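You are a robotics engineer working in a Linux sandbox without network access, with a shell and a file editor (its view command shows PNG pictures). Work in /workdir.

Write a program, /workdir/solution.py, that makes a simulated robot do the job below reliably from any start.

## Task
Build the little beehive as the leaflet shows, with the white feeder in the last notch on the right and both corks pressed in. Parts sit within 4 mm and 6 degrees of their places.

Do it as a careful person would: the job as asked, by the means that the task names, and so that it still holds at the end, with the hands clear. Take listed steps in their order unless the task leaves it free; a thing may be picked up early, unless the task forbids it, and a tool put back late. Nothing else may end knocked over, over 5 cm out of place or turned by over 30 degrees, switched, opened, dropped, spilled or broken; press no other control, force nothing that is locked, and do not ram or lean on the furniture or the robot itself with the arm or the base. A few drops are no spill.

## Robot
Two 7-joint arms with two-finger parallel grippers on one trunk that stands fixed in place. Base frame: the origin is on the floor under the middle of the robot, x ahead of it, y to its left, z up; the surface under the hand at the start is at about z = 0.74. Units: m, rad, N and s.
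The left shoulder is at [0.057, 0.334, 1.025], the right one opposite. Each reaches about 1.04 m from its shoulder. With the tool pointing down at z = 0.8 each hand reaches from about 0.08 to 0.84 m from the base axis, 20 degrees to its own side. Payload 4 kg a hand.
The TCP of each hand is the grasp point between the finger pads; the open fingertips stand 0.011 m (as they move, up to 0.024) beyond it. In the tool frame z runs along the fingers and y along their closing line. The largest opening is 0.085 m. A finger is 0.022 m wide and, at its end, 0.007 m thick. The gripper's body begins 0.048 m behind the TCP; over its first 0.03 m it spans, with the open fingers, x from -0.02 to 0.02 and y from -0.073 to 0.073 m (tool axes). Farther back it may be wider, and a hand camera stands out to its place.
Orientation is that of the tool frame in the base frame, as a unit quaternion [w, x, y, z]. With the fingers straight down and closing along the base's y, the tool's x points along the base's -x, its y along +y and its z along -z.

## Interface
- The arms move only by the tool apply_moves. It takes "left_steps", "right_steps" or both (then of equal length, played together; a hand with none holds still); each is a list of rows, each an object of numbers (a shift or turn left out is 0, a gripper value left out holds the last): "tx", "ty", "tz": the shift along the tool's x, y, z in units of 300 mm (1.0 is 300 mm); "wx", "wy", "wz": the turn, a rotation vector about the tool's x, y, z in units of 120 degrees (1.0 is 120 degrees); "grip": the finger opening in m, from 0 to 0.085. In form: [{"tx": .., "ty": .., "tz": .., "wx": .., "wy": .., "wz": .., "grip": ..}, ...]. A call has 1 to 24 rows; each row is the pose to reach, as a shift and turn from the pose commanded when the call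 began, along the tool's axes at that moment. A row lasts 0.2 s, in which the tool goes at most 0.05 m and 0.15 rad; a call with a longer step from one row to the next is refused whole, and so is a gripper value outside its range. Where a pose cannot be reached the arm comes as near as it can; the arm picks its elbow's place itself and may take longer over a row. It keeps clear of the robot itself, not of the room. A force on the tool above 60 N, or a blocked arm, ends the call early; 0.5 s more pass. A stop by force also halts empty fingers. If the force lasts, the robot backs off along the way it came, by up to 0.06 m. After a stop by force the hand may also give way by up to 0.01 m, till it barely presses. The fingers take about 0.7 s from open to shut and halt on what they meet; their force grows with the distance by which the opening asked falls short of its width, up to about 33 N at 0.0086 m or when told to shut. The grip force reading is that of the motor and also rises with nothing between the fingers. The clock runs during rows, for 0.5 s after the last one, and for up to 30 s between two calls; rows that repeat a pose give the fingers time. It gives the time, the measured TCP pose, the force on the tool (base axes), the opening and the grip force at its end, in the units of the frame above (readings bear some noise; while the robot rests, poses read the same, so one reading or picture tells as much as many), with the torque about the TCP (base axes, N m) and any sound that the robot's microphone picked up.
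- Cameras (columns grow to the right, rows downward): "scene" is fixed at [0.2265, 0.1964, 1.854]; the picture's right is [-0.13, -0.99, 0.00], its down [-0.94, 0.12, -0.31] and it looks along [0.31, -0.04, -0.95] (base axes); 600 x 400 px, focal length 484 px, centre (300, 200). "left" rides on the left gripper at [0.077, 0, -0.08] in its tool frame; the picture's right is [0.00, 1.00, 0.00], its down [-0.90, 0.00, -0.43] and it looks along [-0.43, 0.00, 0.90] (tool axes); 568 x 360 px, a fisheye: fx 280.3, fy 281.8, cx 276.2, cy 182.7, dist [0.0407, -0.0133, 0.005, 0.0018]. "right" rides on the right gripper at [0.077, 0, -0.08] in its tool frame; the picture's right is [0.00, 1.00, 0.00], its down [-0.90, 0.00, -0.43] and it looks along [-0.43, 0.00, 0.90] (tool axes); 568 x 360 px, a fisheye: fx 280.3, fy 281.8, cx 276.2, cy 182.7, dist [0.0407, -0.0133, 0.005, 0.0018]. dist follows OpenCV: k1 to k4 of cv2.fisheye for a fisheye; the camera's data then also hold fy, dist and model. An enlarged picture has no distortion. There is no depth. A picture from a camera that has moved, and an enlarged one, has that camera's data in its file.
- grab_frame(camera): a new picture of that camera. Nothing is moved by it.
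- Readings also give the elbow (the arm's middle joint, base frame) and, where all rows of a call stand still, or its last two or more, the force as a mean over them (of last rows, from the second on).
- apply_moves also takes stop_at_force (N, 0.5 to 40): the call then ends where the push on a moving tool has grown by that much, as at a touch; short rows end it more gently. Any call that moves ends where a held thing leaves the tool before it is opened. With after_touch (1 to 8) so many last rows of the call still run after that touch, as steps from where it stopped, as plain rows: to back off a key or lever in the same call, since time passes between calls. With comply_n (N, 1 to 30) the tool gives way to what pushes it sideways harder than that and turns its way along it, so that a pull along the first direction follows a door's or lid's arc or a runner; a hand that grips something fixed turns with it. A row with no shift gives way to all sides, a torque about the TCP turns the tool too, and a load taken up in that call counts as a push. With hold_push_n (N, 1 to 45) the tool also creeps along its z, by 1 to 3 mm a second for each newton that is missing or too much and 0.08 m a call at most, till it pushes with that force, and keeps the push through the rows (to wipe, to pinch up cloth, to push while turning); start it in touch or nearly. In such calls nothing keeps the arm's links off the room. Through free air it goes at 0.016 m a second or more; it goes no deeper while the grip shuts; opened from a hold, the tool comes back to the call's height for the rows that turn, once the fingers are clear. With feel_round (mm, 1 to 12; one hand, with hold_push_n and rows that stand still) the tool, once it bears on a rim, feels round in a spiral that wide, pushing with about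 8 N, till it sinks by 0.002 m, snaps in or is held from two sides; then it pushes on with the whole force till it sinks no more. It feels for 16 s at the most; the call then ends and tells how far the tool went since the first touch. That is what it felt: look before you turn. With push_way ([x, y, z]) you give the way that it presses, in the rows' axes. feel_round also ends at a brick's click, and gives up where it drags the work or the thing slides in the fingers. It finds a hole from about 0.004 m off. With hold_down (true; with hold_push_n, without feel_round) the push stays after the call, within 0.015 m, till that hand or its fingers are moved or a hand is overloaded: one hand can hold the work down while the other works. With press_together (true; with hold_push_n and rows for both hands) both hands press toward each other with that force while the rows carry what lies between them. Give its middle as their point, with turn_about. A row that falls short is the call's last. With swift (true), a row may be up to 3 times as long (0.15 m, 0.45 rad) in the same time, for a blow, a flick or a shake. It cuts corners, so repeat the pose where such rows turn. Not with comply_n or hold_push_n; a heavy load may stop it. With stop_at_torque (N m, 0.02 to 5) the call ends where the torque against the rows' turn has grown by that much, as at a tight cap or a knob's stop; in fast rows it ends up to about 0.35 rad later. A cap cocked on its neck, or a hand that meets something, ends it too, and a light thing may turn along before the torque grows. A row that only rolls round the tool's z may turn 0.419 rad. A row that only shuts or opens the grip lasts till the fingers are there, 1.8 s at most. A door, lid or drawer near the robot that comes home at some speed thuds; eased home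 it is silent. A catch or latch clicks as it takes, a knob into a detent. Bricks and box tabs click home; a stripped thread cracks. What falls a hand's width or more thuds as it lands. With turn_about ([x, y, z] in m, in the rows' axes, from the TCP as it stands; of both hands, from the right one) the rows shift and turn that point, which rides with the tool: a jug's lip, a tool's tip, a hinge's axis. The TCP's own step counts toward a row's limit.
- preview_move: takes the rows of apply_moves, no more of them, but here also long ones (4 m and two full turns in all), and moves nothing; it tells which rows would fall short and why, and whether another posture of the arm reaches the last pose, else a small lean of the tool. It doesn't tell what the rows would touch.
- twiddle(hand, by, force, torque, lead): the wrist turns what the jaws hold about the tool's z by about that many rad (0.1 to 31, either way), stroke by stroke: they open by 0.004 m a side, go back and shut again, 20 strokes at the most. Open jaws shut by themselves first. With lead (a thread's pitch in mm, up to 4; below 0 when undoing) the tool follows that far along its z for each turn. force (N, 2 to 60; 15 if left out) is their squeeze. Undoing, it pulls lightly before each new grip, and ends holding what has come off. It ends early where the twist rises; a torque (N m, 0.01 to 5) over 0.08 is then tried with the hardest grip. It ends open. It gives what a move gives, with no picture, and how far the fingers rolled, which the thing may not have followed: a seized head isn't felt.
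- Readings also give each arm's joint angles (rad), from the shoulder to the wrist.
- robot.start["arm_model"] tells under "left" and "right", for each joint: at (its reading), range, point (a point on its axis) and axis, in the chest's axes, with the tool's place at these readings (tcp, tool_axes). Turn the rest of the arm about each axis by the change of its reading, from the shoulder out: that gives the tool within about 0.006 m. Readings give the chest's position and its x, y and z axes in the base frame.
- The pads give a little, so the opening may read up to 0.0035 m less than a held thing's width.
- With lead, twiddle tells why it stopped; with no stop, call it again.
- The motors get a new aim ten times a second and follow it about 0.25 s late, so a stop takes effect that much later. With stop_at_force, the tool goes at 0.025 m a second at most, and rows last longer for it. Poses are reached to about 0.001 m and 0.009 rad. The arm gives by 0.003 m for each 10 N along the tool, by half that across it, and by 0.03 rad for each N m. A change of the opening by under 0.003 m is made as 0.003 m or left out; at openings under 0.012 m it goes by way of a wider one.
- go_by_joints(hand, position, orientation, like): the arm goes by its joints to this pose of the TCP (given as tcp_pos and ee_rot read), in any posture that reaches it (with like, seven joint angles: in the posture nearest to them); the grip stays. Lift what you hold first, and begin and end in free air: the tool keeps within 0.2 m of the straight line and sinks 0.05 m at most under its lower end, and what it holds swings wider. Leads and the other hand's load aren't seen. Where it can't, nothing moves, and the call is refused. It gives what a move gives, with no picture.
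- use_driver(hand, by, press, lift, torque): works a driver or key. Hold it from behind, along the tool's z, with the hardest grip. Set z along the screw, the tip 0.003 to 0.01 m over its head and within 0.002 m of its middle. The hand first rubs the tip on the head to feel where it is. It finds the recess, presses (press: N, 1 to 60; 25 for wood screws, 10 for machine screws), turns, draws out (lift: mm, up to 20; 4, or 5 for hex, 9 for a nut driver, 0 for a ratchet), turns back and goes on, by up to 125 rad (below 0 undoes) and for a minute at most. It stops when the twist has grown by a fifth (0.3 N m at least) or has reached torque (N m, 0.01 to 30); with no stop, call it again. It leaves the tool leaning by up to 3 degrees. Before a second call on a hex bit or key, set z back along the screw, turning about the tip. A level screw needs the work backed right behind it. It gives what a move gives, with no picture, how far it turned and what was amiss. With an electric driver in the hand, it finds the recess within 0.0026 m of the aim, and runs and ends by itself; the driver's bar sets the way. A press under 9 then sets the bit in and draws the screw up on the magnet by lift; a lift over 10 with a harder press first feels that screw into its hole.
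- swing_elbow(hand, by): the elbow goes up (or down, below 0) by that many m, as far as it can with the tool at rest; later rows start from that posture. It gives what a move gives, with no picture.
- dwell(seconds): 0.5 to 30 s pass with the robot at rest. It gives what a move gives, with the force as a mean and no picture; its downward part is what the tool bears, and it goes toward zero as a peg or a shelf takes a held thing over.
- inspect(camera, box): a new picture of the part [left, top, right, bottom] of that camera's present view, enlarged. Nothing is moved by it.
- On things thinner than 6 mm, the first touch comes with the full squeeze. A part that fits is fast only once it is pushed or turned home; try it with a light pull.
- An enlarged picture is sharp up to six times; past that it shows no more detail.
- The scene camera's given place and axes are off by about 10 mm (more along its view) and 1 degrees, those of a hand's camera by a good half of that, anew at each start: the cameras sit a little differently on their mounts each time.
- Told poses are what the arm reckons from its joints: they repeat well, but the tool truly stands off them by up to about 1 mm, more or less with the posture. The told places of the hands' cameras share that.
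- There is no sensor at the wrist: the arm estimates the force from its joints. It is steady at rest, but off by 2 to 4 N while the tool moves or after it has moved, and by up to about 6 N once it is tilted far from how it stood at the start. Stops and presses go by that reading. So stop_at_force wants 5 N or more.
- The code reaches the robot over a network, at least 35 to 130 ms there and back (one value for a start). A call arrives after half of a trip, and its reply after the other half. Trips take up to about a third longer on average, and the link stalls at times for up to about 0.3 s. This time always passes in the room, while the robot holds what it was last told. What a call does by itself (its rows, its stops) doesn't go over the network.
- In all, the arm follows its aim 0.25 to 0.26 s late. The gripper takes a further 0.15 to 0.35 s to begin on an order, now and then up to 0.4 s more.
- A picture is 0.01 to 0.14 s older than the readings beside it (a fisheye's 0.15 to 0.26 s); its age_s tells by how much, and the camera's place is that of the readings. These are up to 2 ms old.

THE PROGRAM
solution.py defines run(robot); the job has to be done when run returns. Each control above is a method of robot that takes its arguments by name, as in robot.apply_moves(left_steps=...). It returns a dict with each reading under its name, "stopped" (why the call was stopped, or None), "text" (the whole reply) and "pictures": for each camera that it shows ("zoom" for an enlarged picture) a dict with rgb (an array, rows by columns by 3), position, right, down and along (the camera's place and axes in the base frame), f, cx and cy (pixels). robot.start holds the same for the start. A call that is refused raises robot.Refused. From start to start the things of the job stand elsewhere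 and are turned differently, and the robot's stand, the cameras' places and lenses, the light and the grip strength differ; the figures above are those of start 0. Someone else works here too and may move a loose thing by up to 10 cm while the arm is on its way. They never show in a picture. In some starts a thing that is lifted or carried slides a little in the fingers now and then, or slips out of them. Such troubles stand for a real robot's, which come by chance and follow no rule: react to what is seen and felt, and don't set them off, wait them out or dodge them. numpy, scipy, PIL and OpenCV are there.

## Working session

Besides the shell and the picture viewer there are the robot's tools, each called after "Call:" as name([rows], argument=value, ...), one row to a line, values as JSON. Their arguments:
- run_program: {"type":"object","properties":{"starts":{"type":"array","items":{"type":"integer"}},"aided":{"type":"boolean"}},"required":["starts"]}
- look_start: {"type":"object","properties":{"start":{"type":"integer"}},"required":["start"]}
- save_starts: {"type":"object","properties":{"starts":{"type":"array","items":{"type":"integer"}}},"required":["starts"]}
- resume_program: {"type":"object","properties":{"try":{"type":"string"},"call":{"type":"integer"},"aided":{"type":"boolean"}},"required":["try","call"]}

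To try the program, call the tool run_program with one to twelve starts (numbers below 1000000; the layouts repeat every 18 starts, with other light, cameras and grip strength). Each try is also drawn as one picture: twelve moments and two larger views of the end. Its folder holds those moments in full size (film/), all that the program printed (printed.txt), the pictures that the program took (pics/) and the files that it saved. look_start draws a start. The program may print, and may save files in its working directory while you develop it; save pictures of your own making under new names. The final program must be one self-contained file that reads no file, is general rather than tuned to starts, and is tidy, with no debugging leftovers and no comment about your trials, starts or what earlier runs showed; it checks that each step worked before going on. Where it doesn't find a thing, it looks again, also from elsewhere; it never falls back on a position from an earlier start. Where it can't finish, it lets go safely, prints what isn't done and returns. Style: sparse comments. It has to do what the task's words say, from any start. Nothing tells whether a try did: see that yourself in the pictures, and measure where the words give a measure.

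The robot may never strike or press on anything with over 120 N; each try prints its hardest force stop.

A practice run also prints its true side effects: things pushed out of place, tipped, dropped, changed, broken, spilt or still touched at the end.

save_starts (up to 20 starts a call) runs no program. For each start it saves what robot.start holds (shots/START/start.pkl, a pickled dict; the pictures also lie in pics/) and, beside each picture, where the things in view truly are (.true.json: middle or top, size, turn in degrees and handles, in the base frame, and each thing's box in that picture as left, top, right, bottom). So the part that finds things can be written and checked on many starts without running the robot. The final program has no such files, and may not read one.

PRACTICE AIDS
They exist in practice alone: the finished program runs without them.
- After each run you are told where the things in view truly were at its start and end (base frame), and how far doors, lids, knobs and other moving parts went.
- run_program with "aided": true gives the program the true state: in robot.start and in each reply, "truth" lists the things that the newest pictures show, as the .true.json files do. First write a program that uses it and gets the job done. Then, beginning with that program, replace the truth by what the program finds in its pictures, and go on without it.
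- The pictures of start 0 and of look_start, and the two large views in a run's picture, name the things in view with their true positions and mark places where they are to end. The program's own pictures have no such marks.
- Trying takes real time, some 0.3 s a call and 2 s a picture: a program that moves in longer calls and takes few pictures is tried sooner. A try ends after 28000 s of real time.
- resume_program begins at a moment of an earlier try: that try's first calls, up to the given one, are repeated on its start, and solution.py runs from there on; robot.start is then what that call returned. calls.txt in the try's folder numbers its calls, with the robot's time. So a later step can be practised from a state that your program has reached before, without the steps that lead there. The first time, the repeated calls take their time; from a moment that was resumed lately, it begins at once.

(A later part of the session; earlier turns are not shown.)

```bash
cd /workdir && wc -l src/*.py && cat src/h_build.py
```

```text
   102 src/a_base.py
    82 src/b2_kit.py
   170 src/b_shapes.py
   470 src/c_fit.py
   292 src/d_find.py
    85 src/dev0.py
   240 src/e_arm.py
   157 src/f_bench.py
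    62 src/f_survey.py
   264 src/g_plan.py
   494 src/h_build.py
    19 src/m0.py
    27 src/x1.py
    27 src/x2.py
    41 src/x3.py
    16 src/x4.py
    24 src/z_dev.py
    23 src/z_drop.py
  2595 total
# ---------------------------------------------------------------- carrying a part

IN_HAND, ON_TABLE = (0.0005, 0.0005, 0.0015, 0.005, 0.004, 0.005), (0.002, 0.002, 0.0008, 0.002, 0.002, 0.01)
SLIDES = [k * np.array([0.003, 0, 0.004, 0, 0.06, 0]) for k in (1, 2.5, 4)]
ROLLS = [(0.0007, 0.0012, 0.001, 0, 0.02, 0), (0.002, 0.001, 0.002, 0, 0.15, 0), (0.003, 0.001, 0.004, 0, 0.3, 0)]
NUDGES = np.array([(0, 0), (0, 0), (0, 1), (1, 0), (-1, 0), (0, -1), (1, 2), (-1, -2)])


def sideways(part, T):
    """How far the part's underside lies beside where it would at that pose."""
    shape = part.shape
    corners = shape.middle + shape.half * np.array([(a, b, -1) for a, b in CORNERS])
    return np.linalg.norm((apply(T, corners) - apply(part.T, corners))[:, :2], axis=1).max()


def plumb_in(tool):
    """The way, in the tool's axes, in which its weight would slide a part between the pads."""
    return unit(tool[2, :3] * [-1, 0, -1])


def lowest_tip(R):
    """From the TCP to where the closed fingertips first touch a level face."""
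    return R[:3, :3] @ [-np.clip(0.06 * R[2, 0], -0.009, 0.009), 0, fingertip(0)]


def refit(belief, views, others, shifts=(), spreads=(), enough=0.7):
    """Fits one body to pictures; if that is poor, shifted starts and ever wider searches compete, at a handicap."""
    body, start, trials = belief.body, belief.body.T, []

    def attempt(T, handicap, spread=None):
        body.T = T
        if spread is not None:
            polish(body, views, others, spread, belief.axes, belief.pivot, 6, max(600, int(2e5 * spread[0])))
        doubt = belief.doubt if spread is None else np.maximum(belief.doubt, 0.2 * np.array(spread))
        fit([Belief(body, doubt, belief.axes, belief.pivot) if handicap else belief], views, others, (2, 1.5, 1, 0.7, 0.7))
        trials.append((evidence(body, views, others), handicap, body.T))
        marks, _, body.T = max(trials, key=lambda t: (t[0] - 0.3).sum() / (len(trials[0][0]) + 8) - t[1])
        body.quality = marks.sum() / (len(marks) + 8)
    attempt(start, 0)
    for shift in shifts if body.quality < 0.85 else ():
        attempt(shifted(start, shift), 0.1)
    for spread in spreads:
        if body.quality < enough:
            attempt(start, 0 if spread[0] < MM else 0.14 if shifts else 0.05, spread)


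class Carry:
    """One job: a part is taken, brought over its place, let in and released."""

    def __init__(self, bench, job):
        self.bench, self.job = bench, job
        self.arm, self.part, self.grasp = job.arm, job.part, job.grasp
        self.origin, self.taken, self.held, self.plumb = None, None, None, None
        self.side_views, self.bumped = [], False

    def spot(self, wide):
        """Looks at the part where it stands."""
        view, others = self.bench.look(self.arm), self.bench.without(self.part)
        seen = self.part.put(self.part.T)
        refit(Belief(seen, wide * np.array([0.002, 0.002, 0.001, 0.015, 0.015, 0.04])), [view], others)
        for free in (False, True):
            if seen.quality < SURE + 0.06 or wide == 1 and not free:
                trial = settle(self.part.put(self.part.T), [view], others, wide, free)
                if trial.quality > seen.quality + (0.05 if gap(trial.T, seen.T)[1] < 1 or self.part.kind == "cork" else -0.03):
                    seen = trial
        if self.side_views and seen.quality > CLOSE:
            both = seen.put(seen.T)
            fit([Belief(both, (0.003, 0.003, 0.002, 0.03, 0.03, 0.04))], [view, *self.side_views], others)
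            note("stereo", round(quality(both, [view], others), 2), round(quality(both, self.side_views, others), 2), *shown(both.T, seen.T))  # DEV
            if quality(both, [view], others) > seen.quality - 0.15 and quality(both, self.side_views, others) > SEEN:
                seen.T = both.T
        note("spot", self.part.kind, round(seen.quality, 2), *shown(seen.T, self.part.T))  # DEV
        keep("scene", [(b.kind, b.T) for b in [seen, *others]])  # DEV
        if seen.quality < CLOSE:
            raise Lost(f"the {self.part.kind} is not where it was")
        self.part.T = seen.T
        return view

    def look_aside(self, hover):
        """Takes a picture with the wrist rolled, since one alone tells little of a thin or tilted part's distance."""
        obstacles = [TABLE_TOP, self.bench.clutter, *self.bench.things, *self.bench.robot_parts(self.arm)]
        points, options = apply(self.part.T, thin(self.part.shape.face, 60)), []
        for roll in (1.5, -1.5, 1.1, -1.1, 0.7, -0.7):
            T = backed(hover, 0.01) @ turn(EZ * roll)
            q = self.arm.solve(T)
            free = min(room(hand_at(between(T, hover, share), OPEN), obstacles) for share in (0, 0.25, 0.5, 0.75))
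            if q is not None and abs(q - self.arm.solve(hover))[6] < 2 and free > 0.022:
                hidden = [b.shape.hides(apply(inv(b.T) @ T, LENS), apply(inv(b.T), points)) for b in self.bench.without(self.part)]
                options.append((np.any(hidden, axis=0).mean() - 0.3 * abs(roll), T))
        if options:
            with contextlib.suppress(Blocked):
                self.bench.go(self.arm, min(options, key=lambda option: option[0])[1])
                self.side_views = [self.bench.look(self.arm)]

    def approach(self):
        """Hovers over the part; tells whether a close look bears out the plan."""
        before = self.part.T
        hover = backed(before @ self.grasp.T, HOVER)
        if self.part.kind == "gate" or before[2, 2] < 0.97:
            self.look_aside(hover)
        self.bench.go(self.arm, hover)
        view, trusted, self.bench.recounted = self.spot(1.0), self.bench.recounted, False
        if not trusted and self.bench.forget_absent([view]):
            self.bench.recount(self.part.middle)
            return False
        return self.still_fits(before)

    def still_fits(self, before):
        found = holds(self.bench, self.part.kind, self.part.T, lift_of(self.part), self.bench.without(self.part),
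                      [(self.arm, self.grasp)])
        for hold in found.values():
            self.job = self.job._replace(take=hold.opening)
        return bool(found) and gap(before, self.part.T)[1] < 0.4

    def take(self):
        arm, part = self.arm, self.part
        arm.grip(self.job.take)
        for far in (0.04, 0.034, 0.012, 0):
            aim = backed(part.T @ self.grasp.T, far)
            if not arm.feel(aim, pace=0.005 if far else 0.002) and gap(arm.pose, aim)[0] > 3 * MM:
                raise Trouble(f"the fingers met something beside the {part.kind}")
            if far == 0.04:
                before = part.T
                self.spot(0.4)
                if apart(before, part.T, 0.002, 0.03) and not self.still_fits(before):
                    raise Trouble(f"the {part.kind} lies otherwise than it seemed")
        arm.grip(0)
        if abs(arm.opening - self.grasp.width) > (11 * MM if self.grasp.rough else min(3.5 * MM, 0.7 * self.grasp.width)):
            raise Trouble(f"the fingers did not close on the {part.kind}")
        error = inv(arm.pose) @ part.T @ self.grasp.T
        self.taken = self.held = pose(error[:3, 3] * [1, 0, 1], rot(rotvec(error) * EY)) @ inv(self.grasp.T)
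        part.T, part.quality, self.plumb = arm.pose @ self.held, 0.7 * (part.kind != "gate"), plumb_in(arm.pose)
        self.origin = Place(TABLE_TOP, inv(TABLE_TOP.T) @ part.T, lift_of(part) / MM - 20)
        top = shifted(arm.pose, lift_of(part) * EZ)
        if not (arm.feel(top, force=12) or arm.feel(top, force=12)):
            raise Trouble(f"the {part.kind} does not come free")

    def check_grip(self):
        if self.arm.opening < 0.5 * self.grasp.width:
            raise Slipped(f"the {self.part.kind} slipped out")
        self.part.T = self.arm.pose @ self.held

    def sight(self, place, wide=False):
        """Measures the held part, which may have slid, and its place in one picture."""
        self.check_grip()
        bench, part, tool = self.bench, self.part, self.arm.pose
        views = [bench.look(self.arm)]
        pads = apply(tool, (fingertip(self.grasp.width) - 0.008) * EZ)
        before = part.T, place.aim()  # DEV
        ways = [self.plumb, plumb_in(tool)][:1 + (norm(self.plumb - plumb_in(tool)) > 0.15)]
        drops = [far * MM * tool[:3, :3] @ way for way in ways for far in (3, 6, 9, 12, 15, 18, 22)]
        axes = tool[:3, :3] @ np.c_[np.cross(EY, self.plumb), EY, self.plumb]
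        doubt = np.array(IN_HAND) * ([3, 1, 1, 1, 6, 1] if self.bumped else [1, 1, 1, 1, 3, 1] if self.side_views else 1)
        slides, enough = SLIDES, 0.75 if self.bumped else max(CLOSE, part.quality - 0.15)
        if part.kind == "cork":
            doubt, slides, enough = np.maximum(doubt, (0, 0.001, 0, 0, 0.02, 0)), ROLLS, max(enough, 0.62)
        refit(Belief(part, doubt, axes, pads, tool @ self.taken), views, bench.without(part), drops, slides, enough)
        self.held = inv(tool) @ part.T
        if apart(self.held, self.taken, 0.003, 0.04) or self.bumped:
            note("SLID", part.kind, *shown(self.held @ self.grasp.T, self.taken @ self.grasp.T))  # DEV
            self.taken, self.bumped = self.held, False
        group = bench.hive if place.host in bench.hive else [place.host]
        if place.host is not TABLE_TOP and part.kind != "roof":
            whole = joined(group)
            refit(Belief(whole, ON_TABLE, pivot=place.aim()[:3, 3], T=levelled(whole.T)), views, bench.without(*group),
                  spreads=[(0.004, 0.004, 0, 0, 0, 0.02)] * wide)
            note("   host", round(whole.quality, 2), *shown(whole.T @ inv(group[0].T) @ before[1], before[1]))  # DEV
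            if wide and whole.quality < CLOSE - 0.05:
                raise Trouble(f"the {place.host.kind} is not where it was")
            carry(group, whole.T)
            if place.host is not group[0]:
                refit(Belief(place.host, (0.001, 0.001, 0.0002, 0.003, 0.001, 0.005), pivot=place.aim()[:3, 3]), views,
                      bench.without(place.host))
        note("   held", round(part.quality, 2), *shown(part.T, before[0]), "off", *shown(part.T, place.aim()))  # DEV
        keep("scene", [(b.kind, b.T) for b in bench.things])  # DEV
        keep("held", part.kind, self.held, self.taken, self.grasp.width)  # DEV

    def tool_at(self, place, offset):
        return place.aim(offset) @ inv(self.held)

    def line_up(self, place, stops):
        for k, stop in enumerate(stops):
            for attempt in range(4):
                if (k or attempt) and not self.arm.feel(self.tool_at(place, stop), pace=0.004):
                    return False
                self.sight(place, wide=k == 0)
                if sideways(self.part, place.aim(stop)) < (0.6 if k == len(stops) - 1 else 1.5 if k else 3) * MM:
                    break
        return True

    def let_in(self, place, nudge):
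        """Lowers the part from just above its mouth; tells whether it came down to its seat."""
        def lower(level, pace, force=TOUCH):
            free = self.arm.feel(self.tool_at(place, place.stops[-1] * level / top + nudge), pace=pace, force=force)
            self.check_grip()
            return free
        top, slack = place.stops[-1, 2], 0.003 if self.part.kind == "screen" else 0.004
        for k, level in enumerate(np.linspace(top - 0.011, 0.005, int(top / 0.04) + 2) if top > 0.02 else ()):
            before = self.held
            if not lower(level, 0.005 if k else 0.0015):
                return False
            self.sight(place)
            if apart(before, self.held, 0.005, 0.06):
                return False
        for force in (TOUCH, TOUCH + 5):
            lower(-0.0035 if self.part.kind == "gate" else -0.008, 0.0015, force)
            note("   down", self.height(place) / MM)  # DEV
            if self.height(place) < slack:
                self.sight(place)
                return self.height(place) < slack + MM and gap(self.part.T, place.aim())[1] < 0.1
        return False

    def height(self, place):
        return self.part.T[2, 3] - place.aim()[2, 3]

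    def bring(self, place):
        self.check_grip()
        self.bench.go(self.arm, self.tool_at(place, place.stops[0]), self.part)
        if self.grasp.rough:
            self.arm.feel(self.tool_at(place, -0.005 * EZ), pace=0.002)
            return
        for nudge in NUDGES @ place.local[:3, :2].T * [MM, MM, 0]:
            if self.line_up(place, place.stops + nudge) and self.let_in(place, nudge):
                return
            self.check_grip()
            note("RETRY", self.part.kind, self.height(place))  # DEV
            self.bumped = True
            self.arm.feel(shifted(self.arm.pose, (place.stops[0, 2] - self.height(place)) * EZ), force=15)
        raise Trouble(f"the {self.part.kind} does not go in")

    def release(self, opening):
        self.held = None
        if self.arm.force[2] > TOUCH:
            # An arm that still presses would sink as the fingers open.
            self.arm.move(self.arm.pose)
        self.arm.grip(opening)
        if self.arm.opening > opening + 2.5 * MM:
            self.arm.grip(self.arm.opening + 5 * MM)
        if room(hand_at(self.arm.pose, OPEN), [TABLE_TOP, *self.bench.things]) < 0.05:
            clear = backed(self.arm.pose, HOVER)
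            self.arm.feel(backed(self.arm.pose, 0.03), force=10)
            self.arm.move(clear)
        self.arm.grip(OPEN)

    def check_seat(self):
        """Looks where the released part stayed, and which way round."""
        part, aim = self.part, self.part.T
        view, others = self.bench.look(self.arm), self.bench.without(part)
        trials = [part.put(T) for T in (look_alikes(part.put(aim))[:4] if part.kind in ("post", "front") else [aim])]
        for trial in trials:
            refit(Belief(trial, (0.002, 0.002, 0.002, 0.01, 0.01, 0.02)), [view], others,
                  spreads=[(0.004, 0.004, 0.004, 0.04, 0.04, 0.04)] * 2 * (trial is trials[0]), enough=0.75)
        seen = max(trials, key=lambda t: (evidence(t, [view], others) - 0.4).sum() + 8 * (t is trials[0]))
        note("SITS", part.kind, round(gap(seen.T, aim)[0] / MM, 1), round(seen.quality, 2), self.arm.readings["clock"], *shown(seen.T, aim))  # DEV
        keep("scene", [(b.kind, b.T) for b in [seen, *others]])  # DEV
        if seen.quality < SEEN:
            raise Lost(f"the {part.kind} is not seen in its place")
        part.T = seen.T

    def run(self):
        place = self.job.place
        self.take()
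        self.bring(place)
        self.release(self.job.leave)
        self.part.T = place.rest(self.part.kind)
        if place.host in self.bench.hive:
            self.check_seat()

    def holding(self):
        return self.held is not None and self.arm.opening > 0.5 * self.grasp.width

    def abandon(self):
        """Sets a held part back where it came from, and frees the hand."""
        with contextlib.suppress(Trouble):
            if self.holding():
                self.bring(self.origin)
                self.release(self.job.take)
        with contextlib.suppress(Trouble):
            if self.holding():
                self.arm.feel(shifted(self.arm.pose, (TABLE - self.arm.pose[2, 3]) * EZ))
                self.part.T = self.arm.pose @ self.held
        if self.arm.opening < OPEN - 0.003:
            self.release(self.job.take)


# ---------------------------------------------------------------- the whole job

def perform(bench, job):
    """Tries a job; tells whether it went without trouble."""
    note("JOB", job.part.kind, job.part.middle, "to", job.place.host.kind, job.arm.name, round(job.cost, 1), job.grasp.width,  # DEV
         np.degrees(np.arccos([-0.999999 * (T @ job.grasp.T)[2, 2] for T in (job.part.T, job.place.aim())])).round())  # DEV
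    carrying = Carry(bench, job)
    try:
        if job.part.kind == "roof":
            bench.measure_hive(job.arm, job.place.aim(job.place.stops[0]) @ job.grasp.T)
        if not carrying.approach():
            return False
        carrying.run()
        return True
    except Trouble as trouble:
        note("TROUBLE", trouble)  # DEV
        if isinstance(trouble, Lost):
            last = job.arm.pose[:3, 3] if isinstance(trouble, Slipped) else job.part.middle
            carrying.release(job.take)
            bench.find_anew(job.part, last, job.place.rest(job.part.kind))
        else:
            carrying.abandon()
            job.grasp.cost += 1.5 if isinstance(trouble, Blocked) else 0.4
            bench.find_anew(job.part)
            if carrying.origin:
                bench.recount(job.place.aim()[:3, 3])
        return False


def push_clear(bench, part):
    """Pushes a part with the closed fingertips toward where the fingers can get round it."""
    others, options = [bench.clutter, *bench.without(part)], []
    faces, now = apply(part.T, part.shape.face) - part.middle, min(room(part, others), MM)
    for way, far in itertools.product((R[0] for R in spins(12)), (0.015, 0.03, 0.06, 0.1)):
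        free = min(room(part.put(shifted(part.T, d * way)), others) for d in np.arange(0.01, far + 0.015, 0.01))
        if free < now - 0.5 * MM or np.linalg.norm((bench.spots - part.middle - far * way)[:, :2], axis=1).min() > 0.06:
            continue
        after = least_cost(holds(bench, part.kind, shifted(part.T, far * way), lift_of(part), others))
        behind, stroke = np.r_[part.middle[:2], TABLE] + ((faces @ way).min() - 0.017) * way, (far + 0.01) * way
        if clearance(behind[None], np.zeros(1), bench.hive[:1]) < 0.005:
            behind[2] += DECK * MM
        if behind[2] > part.middle[2] + faces[:, 2].max() - 2.5 * MM:
            continue
        for arm, roll in itertools.product(bench.arms, spins(12)):
            for tilt in (0, 0.3, 0.6):
                R = arm.facing(behind, tilt) @ roll
                T = pose(behind - lowest_tip(R), R)
                path = [shifted(T, d + 0.006 * EZ) for d in (0.06 * EZ, 0, stroke / 2, stroke, stroke + 0.06 * EZ)]
                if all(arm.solve(P) is not None for P in path) and room(hand_at(T, 0), [part]) > 2 * MM:
                    margin = min(room(hand_at(P, 0), others, 0.012) for P in path)
                    if margin > 3 * MM:
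                        options.append((min(after, 10) + tilt + 0.01 / margin + 5 * far - 40 * free, arm, T, stroke))
                        break
    if not options:
        raise Trouble(f"no way was found to take the {part.kind}")
    _, arm, T, stroke = min(options, key=lambda option: option[0])
    note("DRAG", stroke)  # DEV
    arm.grip(0)
    bench.go(arm, shifted(T, 0.06 * EZ))
    if arm.feel(shifted(T, 0.006 * EZ)):
        arm.feel(shifted(T, -0.008 * EZ), pace=0.001)
        arm.move(shifted(arm.pose, MM * EZ))
        arm.feel(shifted(arm.commanded, stroke))
        arm.move(shifted(arm.pose, -0.1 * stroke))
    arm.move(shifted(arm.pose, 0.06 * EZ))
    arm.grip(OPEN)


def outlook(bench, kind, T):
    """What will stand on the table when a kind's turn comes, with the floor at that pose, and the kind's slots."""
    hive = [Body("floor", T)]
    for earlier in itertools.takewhile(kind.__ne__, SLOTS):
        hive += [Body(earlier, slot[0].aim()) for slot in empty_slots(earlier, hive)]
    gone = {kind, *(b.kind for b in hive)}
    return hive + [b for b in bench.things if b.kind not in gone], empty_slots(kind, hive)


def in_reach(bench, T, spare):
    """Whether the arms can fill all slots of a hive that stands at that pose, or a little farther off."""
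    for kind in ("gate", "back", "front", "side", *HANGERS, "roof"):
        later, slots = outlook(bench, kind, shifted(T, spare * EX))
        among = None
        for part in bench.loose(kind)[:1] * (kind != "gate"):
            among = holds(bench, kind, part.T, lift_of(part), later) or None
        if not all(any(least_cost(reach(bench, kind, place, later, among)) < 8 for place in slot) for slot in slots):
            return False
    return True


def draw_near(bench):
    """Sets the floor a little nearer if a slot of the hive would be out of reach."""
    for _ in range(3):
        floor = bench.hive[0]
        if in_reach(bench, floor.T, 0.002):
            return
        others = bench.without(floor)
        takes, job = holds(bench, "floor", floor.T, lift_of(floor), others), None
        moves = itertools.product((0.015, 0.03, 0.044, 0.07, 0.1), (0, 0.5, -0.5, 1, -1, 1.5, -1.5), (0, 0.2, -0.2, 0.45, -0.45))
        for far, heading, angle in sorted(moves, key=lambda move: move[0] + 0.05 * abs(move[2])):
            T = nudged(levelled(floor.T), np.r_[-far * rot(EZ * heading)[0], EZ * angle], floor.T[:3, 3])
            if room(floor.put(T), others) > 0.008 and in_reach(bench, T, 0.012):
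                place = Place(TABLE_TOP, inv(TABLE_TOP.T) @ T, 2)
                job = cheapest(pair_up(floor, takes, place, reach(bench, "floor", place, others, takes)))
                if job:
                    break
        if not job:
            return
        if perform(bench, job):
            bench.find_anew(floor)
        if not bench.hive:
            raise Trouble("the floor was not found")


def clear_early(bench, kind):
    """Moves small parts aside if the growing hive would shut them in, or if they rest on the walls."""
    for _ in range(4):
        (later, slots), jobs = outlook(bench, kind, bench.hive[0].T), []
        for part in bench.loose(kind):
            now, then = (holds(bench, kind, part.T, lift_of(part), things) for things in (bench.without(part), later))
            if least_cost(then) > least_cost(now) + 0.5 or room(part, [b for b in bench.things if b.kind in WALLS]) < 2 * MM:
                jobs.append(detour(bench, part, now, [reach(bench, kind, place, later) for place in slots[0]], later))
        if not any(jobs):
            return
        perform(bench, cheapest(jobs))


def tick_off(bench, kind):
    """Counts the parts that were seen in their slots as built in; gives the slots that are still empty."""
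    for part, place in itertools.product(bench.loose(kind), itertools.chain(*empty_slots(kind, bench.hive))):
        aim = place.rest(kind)
        if kind == "cork":
            aim = pose(aim[:3, 3], rot(EZ * yaw_of(part.T)))
        if part not in bench.hive and not apart(part.T, aim, 0.007 if kind == "cork" else 0.0035, 0.09):
            part.T = aim
            bench.hive.append(part)
    return empty_slots(kind, bench.hive)


def assemble(bench):
    """Fills the first empty slot in the leaflet's order, again and again."""
    tries, stuck = Counter(), False
    while True:
        kind, slots = next(((kind, slots) for kind in SLOTS for slots in [tick_off(bench, kind)] if slots), (None, None))
        if not slots:
            return
        tries[kind] += 1
        if tries[kind] > 10 + 4 * COUNTS[kind]:
            raise Trouble(f"too many tries with the {kind}")
        if not bench.loose(kind):
            bench.recount()
            if not bench.loose(kind):
                raise Trouble(f"a {kind} was not found")
            continue
        job = plan(bench, bench.loose(kind), slots[:1] if kind == "frame" else slots)
        if job:
            perform(bench, job)
        else:
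            if stuck:
                push_clear(bench, bench.loose(kind)[0])
            bench.find_anew(bench.loose(kind)[0])
        stuck = not job


def press(bench, cork):
    """Presses a cork with the closed fingertips until it snaps home, or sinks no further."""
    others = bench.without(cork)
    found = holds(bench, "cork", cork.T, 0.04, others)
    if not found:
        raise Trouble("a cork is out of reach")
    arm, grasp = min(found, key=lambda key: found[key].cost + 10 * key[1].T[2, 2])
    for force in (32, 32, 40, 40):
        hover = backed(cork.T @ grasp.T, HOVER)
        bench.go(arm, hover)
        seen = settle(cork.put(cork.T), [bench.look(arm)], others, 0.6)
        if seen.quality < CLOSE:
            bench.recount(cork.middle)
            continue
        top = pose(np.r_[seen.T[:2, 3], cork.T[2, 3] + 0.022] - lowest_tip(hover), hover[:3, :3])
        arm.grip(0)
        arm.move(shifted(top, 0.016 * EZ))
        firm = not arm.feel(shifted(top, -0.03 * EZ), pace=0.002, force=force)
        snapped, proud = "snap" in arm.heard, arm.pose[2, 3] - top[2, 3]
        note("pressed", firm, snapped, (arm.pose[:3, 3] - top[:3, 3]) / MM)  # DEV
        arm.move(shifted(top, 0.016 * EZ), hover)
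        arm.grip(OPEN)
        if snapped or firm and force == 40 and proud < 3 * MM:
            return
    raise Trouble("a cork is not pressed home")


def run(robot):
    bench, problem = Bench(robot), None
    try:
        bench.survey()
        note("FOUND", *(f"{b.kind} {b.quality:.2f}" for b in bench.things if b.quality < 0.66), bench.missing())  # DEV
        keep("scene", [(b.kind, b.T) for b in bench.things])  # DEV
        draw_near(bench)
        for kind in ("gate", "cork"):
            clear_early(bench, kind)
        assemble(bench)
        for cork in bench.hive[:-3:-1]:
            press(bench, cork)
    except Trouble as trouble:
        problem = trouble
    for arm in bench.arms:
        with contextlib.suppress(Trouble):
            bench.park(arm)
    left = [f"{n} x {kind}" for kind in SLOTS for n in [COUNTS[kind] - sum(b.kind == kind for b in bench.hive)] if n]
    print(f"Stopped: {problem}. Not done: {', '.join([*left, 'pressing the corks'])}." if problem else "The hive is built.")
```

```bash
cd /workdir && cat src/g_plan.py
```

```text
# ---------------------------------------------------------------- choosing grasps and places

HOVER, ROUGH, AWKWARD = 0.09, 4, 11
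DEPTHS = {"floor": 0, "screen": 6, "post": 14, "side": 120, "back": 120, "front": 120, "gate": 33.5, "frame": 100, "feeder": 100,
          "roof": 24, "cork": 8}
SLOTS = {"screen": ("floor", 2, [at(0, 0, 20)]),
         "post": ("floor", 1, [at(97 * a, 68 * b, DECK, k * PI / 2) for k, (a, b) in enumerate(CORNERS)]),
         "side": ("floor", 2, [at(x, 0, DECK, PI / 2) for x in (100, -100)]),
         "back": ("floor", 2, [at(0, 71, DECK)]),
         "front": ("floor", 1, [at(0, -71, DECK)]),
         "gate": ("front", 1, [at(0, -6.4, 0)]),
         "frame": ("floor", 2, [at(x, 0, DECK + 99.5) for x in NOTCHES[:-1]]),
         "feeder": ("floor", 2, [at(NOTCHES[-1], 0, DECK + 99.5)]),
         "roof": ("floor", 2, [at(0, 0, 122)]),
         "cork": ("roof", 4, [at(70 * s, 34 * s, 26) for s in (1, -1)])}
BERTHS = [*(("strip", "post", at(x, 0, 30) @ pose(R=R), 14) for x in STRIP_SOCKETS for R in spins(4)),
          *(("strip", "gate", at(STRIP_SLOT, 0, 8, a) @ at(0, 1.55), 22) for a in (PI / 2, -PI / 2)),
          *(("rack", "gate", at(x, y, 7, a) @ at(0, 4.6) @ turn(EX * 0.26), 24)
            for x in (45, -45) for y in (-75, -25, 25, 75) for a in (0, PI)),
          *((holder, kind, T @ pose(R=R), 24 if kind in WALLS else 90)
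            for holder, kind, T in HOLDS if kind in WALLS + HANGERS for R in spins(2))]

Hold = namedtuple("Hold", "cost opening joints")
Job = namedtuple("Job", "cost arm grasp part place take leave")


class Grasp:
    """A tool pose in a part's frame; a rough grasp sits on edges and only serves to move the part over the table."""

    def __init__(self, T, width, cost):
        self.T, self.width, self.cost, self.rough = T, width, cost, cost >= ROUGH
        self.from_behind = abs(T[0, 1]) > 0.9 and apply(T, LENS)[1] > -0.02


def pinches(point, across, width, depth, tilts, cost=0.0, base=None):
    """Grasps that close across a point, reaching depth beyond it, or down to just short of a base plane through it."""
    found = []
    for tilt, sign in itertools.product(tilts, (1, -1)):
        y, z = sign * across, rot(across * np.radians(tilt)) @ -EZ
        tip = np.array(point) + depth * z
        if base is not None:
            tip += (2 + 10.5 * norm(np.cross(z, base)) - depth * z @ base) * base
        found.append(Grasp(pose(tip * MM - fingertip(width * MM) * z, np.c_[np.cross(y, z), y, z]), width * MM, cost))
    return found


@lru_cache(None)
def grasps(kind):
    steep, aslant = (-30, -15, 0, 15, 30), [s * a for a in (40, 50, 60, 75, 90, 105, 120, 135) for s in (1, -1)]
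    if kind == "post":
        found = [g for across, side in ((EX, EY), (EY, EX)) for g in pinches(98 * EZ + 2 * side, across, 30, 14, steep)
                 + pinches(95 * EZ, across, 30, 4, aslant, 0.3) + pinches(55 * EZ, across, 30, 4, aslant, 0.5)]
        for twist in np.radians((12, 25, 65, 78, 102, 115, 155, 168)):
            found += pinches(58 * EZ, rot(EZ * twist)[0], 40, 0, (-115, -90, -65, 65, 90, 115), ROUGH)
    elif kind == "gate":
        found = (pinches((0, -3.1, 59), EX, 17.8, 8, range(10, 130, 10), 0, -EY)
                 + [g for y, z, tilt in ((-6.5, 59, 5), (-3.5, 62, 0), (-5, 62, -5), (-7, 62, -10))
                    for g in pinches((0, y, z), EX, 17.8, 8, [tilt], 0.5, -EY)])
        for grasp in found:
            grasp.cost += 0.7 * grasp.from_behind
        found += (pinches((0, -1.5, 56), EX, 45, 5, range(-130, 50, 10), 0.5)
                  + pinches((0, -1.5, 26), EX, 45, 4.5, (-74,), 1.5)
                  + pinches((0, -8.8, 59), EY, 17.6, 7, (*steep, *aslant), 0.3)
                  + [g for s in (1, -1) for g in pinches((14 * s, -1.5, 37), EY, 3.1, 6, s * np.arange(50, 130, 10), 1)])
    elif kind == "cork":
        found = [g for R in spins(6, PI) for g in pinches(9 * EZ, R[0], 30, 7, (*steep, -45, 45), 0, EZ)]
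        found += pinches(21.8 * EZ, EX, 30, 7, (-125, -135, -145), 0.5, -EZ)
        found += pinches(15.5 * EZ, EX, 30, 5, aslant[1::2], 0.5)
    elif kind in WALLS:
        found = [g for z, depth, cost in ((78, 14, 0), (60, 14, 0.3), (85, 10, 0.5))
                 for g in pinches(z * EZ, EY, 12, depth, steep, cost)]
        for s in (1, -1):
            end = s * (SHAPES[kind].half[0] / MM - 18)
            found += (pinches((-15 * s, 0, 90), EY, 12, 8, (40 * s, 45 * s))
                      + pinches((end, 0, 78), EY, 12, 10, s * np.array([0, 20, 40, 55, 70]), 1.5))
        for x in () if kind == "side" else (-28, 0, 28):
            found += [g for s in (1, -1) for g in pinches((x, 6 * s, 100), EX, 14.4, 5.5, (-35 * s, -45 * s), 2)]
    elif kind == "floor":
        found = pinches((0, 57.75, 14), EY, 62.5, 9, steep)
        found += [g for s in (1, -1) for g in pinches((82 * s, 0, 14), EX, 72, 9, steep, 0.5)]
    elif kind in HANGERS:
        found = (pinches(0.5 * EZ, EX, 11.8, 9, steep, 0, EZ) + pinches(0.5 * EZ, EX, 11.8, 9, (-60, -45, 45, 60), 1.5, EZ)
                 + pinches(0.5 * EZ, EY, 31.6, 7, (*steep, -60, -45, 45, 60), 2, EZ)
                 + [g for s in (1, -1) for g in pinches((0, 55 * s, -4.5), EX, 22, 8, s * np.array([-25, -45, -65]), 2.5)])
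    else:
        height, width = (34.5, 16) if kind == "roof" else (3.9, 11)
        found = pinches(height * EZ, EY, width, 9, steep, 0, EZ)
    part = Body(kind, np.eye(4))
    hands = [hand_at(grasp.T, grasp.width + 8 * MM) for grasp in found]
    return [grasp for grasp, hand in zip(found, hands) if min(room(hand, [part]), room(part, [hand])) > MM]


class Place:
    """Where a part is set down, in its host's frame, and the offsets (mm) at which it pauses on the way in."""

    def __init__(self, host, local, depth, stops=None, lean=np.zeros(3), fall=0):
        self.host, self.local, self.lean, self.fall = host, at(z=fall) @ local, lean, fall
        self.stops = np.array(stops or [(0, 0, depth + more) for more in (30, 9, 3)]) * MM - fall * MM * EZ

    def aim(self, offset=(0, 0, 0)):
        T = self.host.T @ pose(offset) @ self.local
        return pose(T[:3, 3], rot(self.lean * max(0, 1 + (offset[2] - self.stops[0, 2]) / 0.06)) @ T[:3, :3])

    def rest(self, kind):
        """The part's pose once it is let go: the gate leans over in the rack's wide slots."""
        return self.aim() @ (at(0, 2.3) @ turn(EX * 0.18) if (kind, self.host.kind) == ("gate", "rack") else at(z=-self.fall))


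def empty_slots(kind, hive):
    """For each slot of a kind that is still empty, the ways in which a part may sit in it."""
    holder, turns, poses = SLOTS[kind]
    host, slots = next(b for b in hive if b.kind == holder), []
    for T in poses:
        stops, falls = None, [0]
        if kind == "gate":
            # A hand that reaches over the wall has to let the gate slide the last bit.
            stops, falls = [(0, -18, 65), (0, -4, 46), (0, 1.2, 37)], [0, 16]
        elif kind in HANGERS:
            inward = -2 * round(T[0, 3] / 0.1)
            stops = [(inward, 0, 125), (inward, 0, 38), (inward / 2, 0, 22), (0, 0, 13)]
        # Over a far slot, a flat part leans toward the robot, or the wrist would be out of reach.
        along, point = (host.T @ T)[:3, :2] @ [kind in WALLS, kind in HANGERS], (host.T @ T)[:3, 3] * [1, 1, 0]
        lean = along * (along @ np.cross(unit(point), EZ)) * np.interp(norm(point), (0.66, 0.72), (0, 0.07))
        if kind == "gate":
            lean = 0.12 * host.T[:3, 0]
        if all(gap(host.T @ T, b.T)[0] > 0.012 for b in hive if b.kind == kind):
            slots.append([Place(host, T @ pose(R=R), DEPTHS[kind], stops, lean, fall) for R in spins(turns) for fall in falls])
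    return slots


def stations(bench, part, things):
    """Places among the things where a part can be set down to be taken anew."""
    places, others = [], [bench.clutter, *things]
    for (holder, kind, T, depth), host in itertools.product(BERTHS, things):
        if (holder, kind) == (host.kind, part.kind) and room(part.put(host.T @ T), [b for b in things if b is not host]) > 0.012:
            places.append(Place(host, T, depth))
    if part.kind in WALLS + HANGERS:
        return places
    rests = resting(part.shape, [R @ stable(part) for R in spins(8)])
    taken = np.full((1, 3), 9.0)
    spots = [(spot, clearance(spot[None], np.zeros(1), others, 0.15)) for spot in bench.spots]
    for count, liking in ((5, 0), (7, 6)):
        for spot, free in sorted(spots, key=lambda s: norm(s[0][:2] - [0.45, part.middle[1]]) - liking * s[1]):
            if len(taken) <= count and free > 0.04 and np.linalg.norm(taken - spot, axis=1).min() > 0.08:
                poses = [T for T in (shifted(T, spot * [1, 1, 0]) for T in rests) if room(part.put(T), others) > 0.02]
                places += [Place(TABLE_TOP, inv(TABLE_TOP.T) @ T, 2) for T in poses]
                taken = np.vstack([taken, spot]) if poses else taken
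    return places


def stable(part):
    """The nearest way in which the part can rest on the bare table; a cork on its head goes onto its side."""
    R = part.T[:3, :3]
    sides = {"post": [EX, -EX, EY, -EY], "cork": [EY] * int(R[2, 2] < 0.3)}.get(part.kind, [])
    ups = np.array([rest[2, :3] for rest in usual_rests(part.kind, part.shape)] + sides)
    up = R @ ups[np.argmax(ups @ R[2])]
    return rot(unit(np.cross(up, EZ)) * np.arccos(min(up[2], 1))) @ R


def holds(bench, kind, T, rise, things, among=None, top=None):
    """How each arm and grasp can reach a part at a pose and lift it."""
    found, rooms = {}, {}
    obstacles, robot_parts = [TABLE_TOP, bench.clutter, *things], lru_cache(None)(bench.robot_parts)
    for arm, grasp in itertools.product(bench.arms, grasps(kind)) if among is None else among:
        tool = T @ grasp.T
        if tool[2, 2] > -0.3:
            continue
        way = [tool, backed(tool, HOVER), shifted(tool, rise * EZ) if top is None else top @ grasp.T]
        joints = list(itertools.takewhile(lambda q: q is not None, map(arm.solve, way)))
        if len(joints) < 3 or np.ptp(joints, axis=0).max() > 0.9 or np.abs(joints)[:, 5].min() < 0.25:
            continue
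        if grasp not in rooms:
            rooms[grasp] = finger_room(way, grasp.width, obstacles)
        margin, opening = rooms[grasp]
        if margin > 0.4 * MM and all(room(hand_at(P, OPEN), robot_parts(arm)) > 0.022 for P in way):
            spare = min((joints - arm.limits[:, 0]).min(), (arm.limits[:, 1] - joints).min(), np.min(joints, 0)[3] - 0.24)
            cost = grasp.cost + 2 * (1 + tool[2, 2]) + 0.006 / (margin + MM) + 0.06 / spare
            found[arm, grasp] = Hold(cost, opening, joints[0])
    return found


def finger_room(way, width, obstacles):
    """The hand's least clearance on its way in and out, and the opening that leaves the most."""
    tool, hover, lifted = way
    most = min(room(hand_at(T, width), obstacles, 0.012) for T in (tool, between(tool, lifted, 0.5), lifted))
    best = (0, 0)
    if most > 0 and room(hand_at(hover, OPEN), obstacles) > 0.01:
        for spare in (0.024, 0.016, 0.01, 0.007, 0.004):
            if spare / 2 > best[0] < most:
                hands = [hand_at(backed(tool, far), width + spare) for far in (0, 0.02, 0.05)]
                best = max(best, (min(room(hand, obstacles, min(most, spare / 2)) for hand in hands), width + spare))
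    return best


def least_cost(found):
    return min((hold.cost for hold in found.values()), default=99)


def cheapest(jobs):
    return min(filter(None, jobs), key=lambda job: job.cost, default=None)


def pair_up(part, takes, place, leaves):
    return [Job(take.cost + leaves[key].cost + 0.05 * norm(take.joints - leaves[key].joints), *key, part, place,
                take.opening, leaves[key].opening) for key, take in takes.items() if key in leaves]


def lift_of(part):
    """How far a part has to rise to come clear of what it stands in."""
    return 0.045 if part.kind in WALLS and part.bottom < TABLE + 0.015 else DEPTHS[part.kind] * MM + 0.02


def reach(bench, kind, place, things, among=None):
    found = holds(bench, kind, place.aim(), 0, things, among, place.aim(place.stops[0]))
    # To a camera behind the gate, the front wall hides its rails.
    blind = 9 * (place.host.kind == "front")
    return {(arm, grasp): hold._replace(cost=hold.cost + blind * grasp.from_behind + 0.1 * place.fall)
            for (arm, grasp), hold in found.items() if place.host is TABLE_TOP or not grasp.rough}


def plan(bench, parts, slots):
    """The next carry toward filling one of the slots."""
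    astray = [part for part in parts if any(gap(part.T, slot[0].aim())[0] < 0.02 for slot in slots)]
    kind, parts = parts[0].kind, astray or parts
    for part in parts:
        if kind == "cork" and part.T[2, 2] < -0.9:
            alike = [part.T @ pose(R=R) for R in spins(12)]
            part.T = max(alike, key=lambda T: len(holds(bench, kind, T, 0, bench.without(part))))
    takes = {part: holds(bench, kind, part.T, lift_of(part), bench.without(part)) for part in parts}
    leaves = {place: reach(bench, kind, place, bench.without(*astray)) for slot in slots for place in slot}
    jobs = [[cheapest(job for place in slot for job in pair_up(part, takes[part], place, leaves[place])) for slot in slots]
            for part in parts]
    costs = np.array([[job.cost if job else 99 for job in row] for row in jobs])
    direct = cheapest(jobs[i][j] for i, j in zip(*linear_sum_assignment(costs)))
    if direct and direct.cost < AWKWARD:
        return direct
    return cheapest([direct, *(detour(bench, part, takes[part], leaves.values(), bench.without(part)) for part in parts)])


def detour(bench, part, takes, leaves, later):
    """A carry to a station from which the part can go on; later are the things that will stand around by then."""
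    def remaining(places):
        found = {place: holds(bench, part.kind, place.rest(part.kind), lift_of(part), later, onward) for place in places}
        return {place: min(hold.cost + onward[key] for key, hold in found[place].items()) for place in places if found[place]}
    if not takes:
        return None
    now, onward, best = bench.without(part), {}, None
    first, further = ([p for p in stations(bench, part, things) if apart(p.rest(part.kind), part.T, 0.01, 0.3)]
                      for things in (now, later))
    for key, hold in itertools.chain(*(found.items() for found in leaves)):
        onward[key] = min(hold.cost, onward.get(key, np.inf))
    for fair in (AWKWARD + 2, 99, 99):
        for place, cost in remaining(first).items():
            jobs = pair_up(part, takes, place, reach(bench, part.kind, place, now, takes))
            best = cheapest([best, *(job._replace(cost=job.cost + cost) for job in jobs)])
        if best and best.cost < fair:
            break
        costs, onward = remaining(further), {}
        for place in sorted(costs, key=costs.get)[:14]:
            for key, hold in reach(bench, part.kind, place, later).items():
                onward[key] = min(hold.cost + costs[place], onward.get(key, np.inf))
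    return best
```

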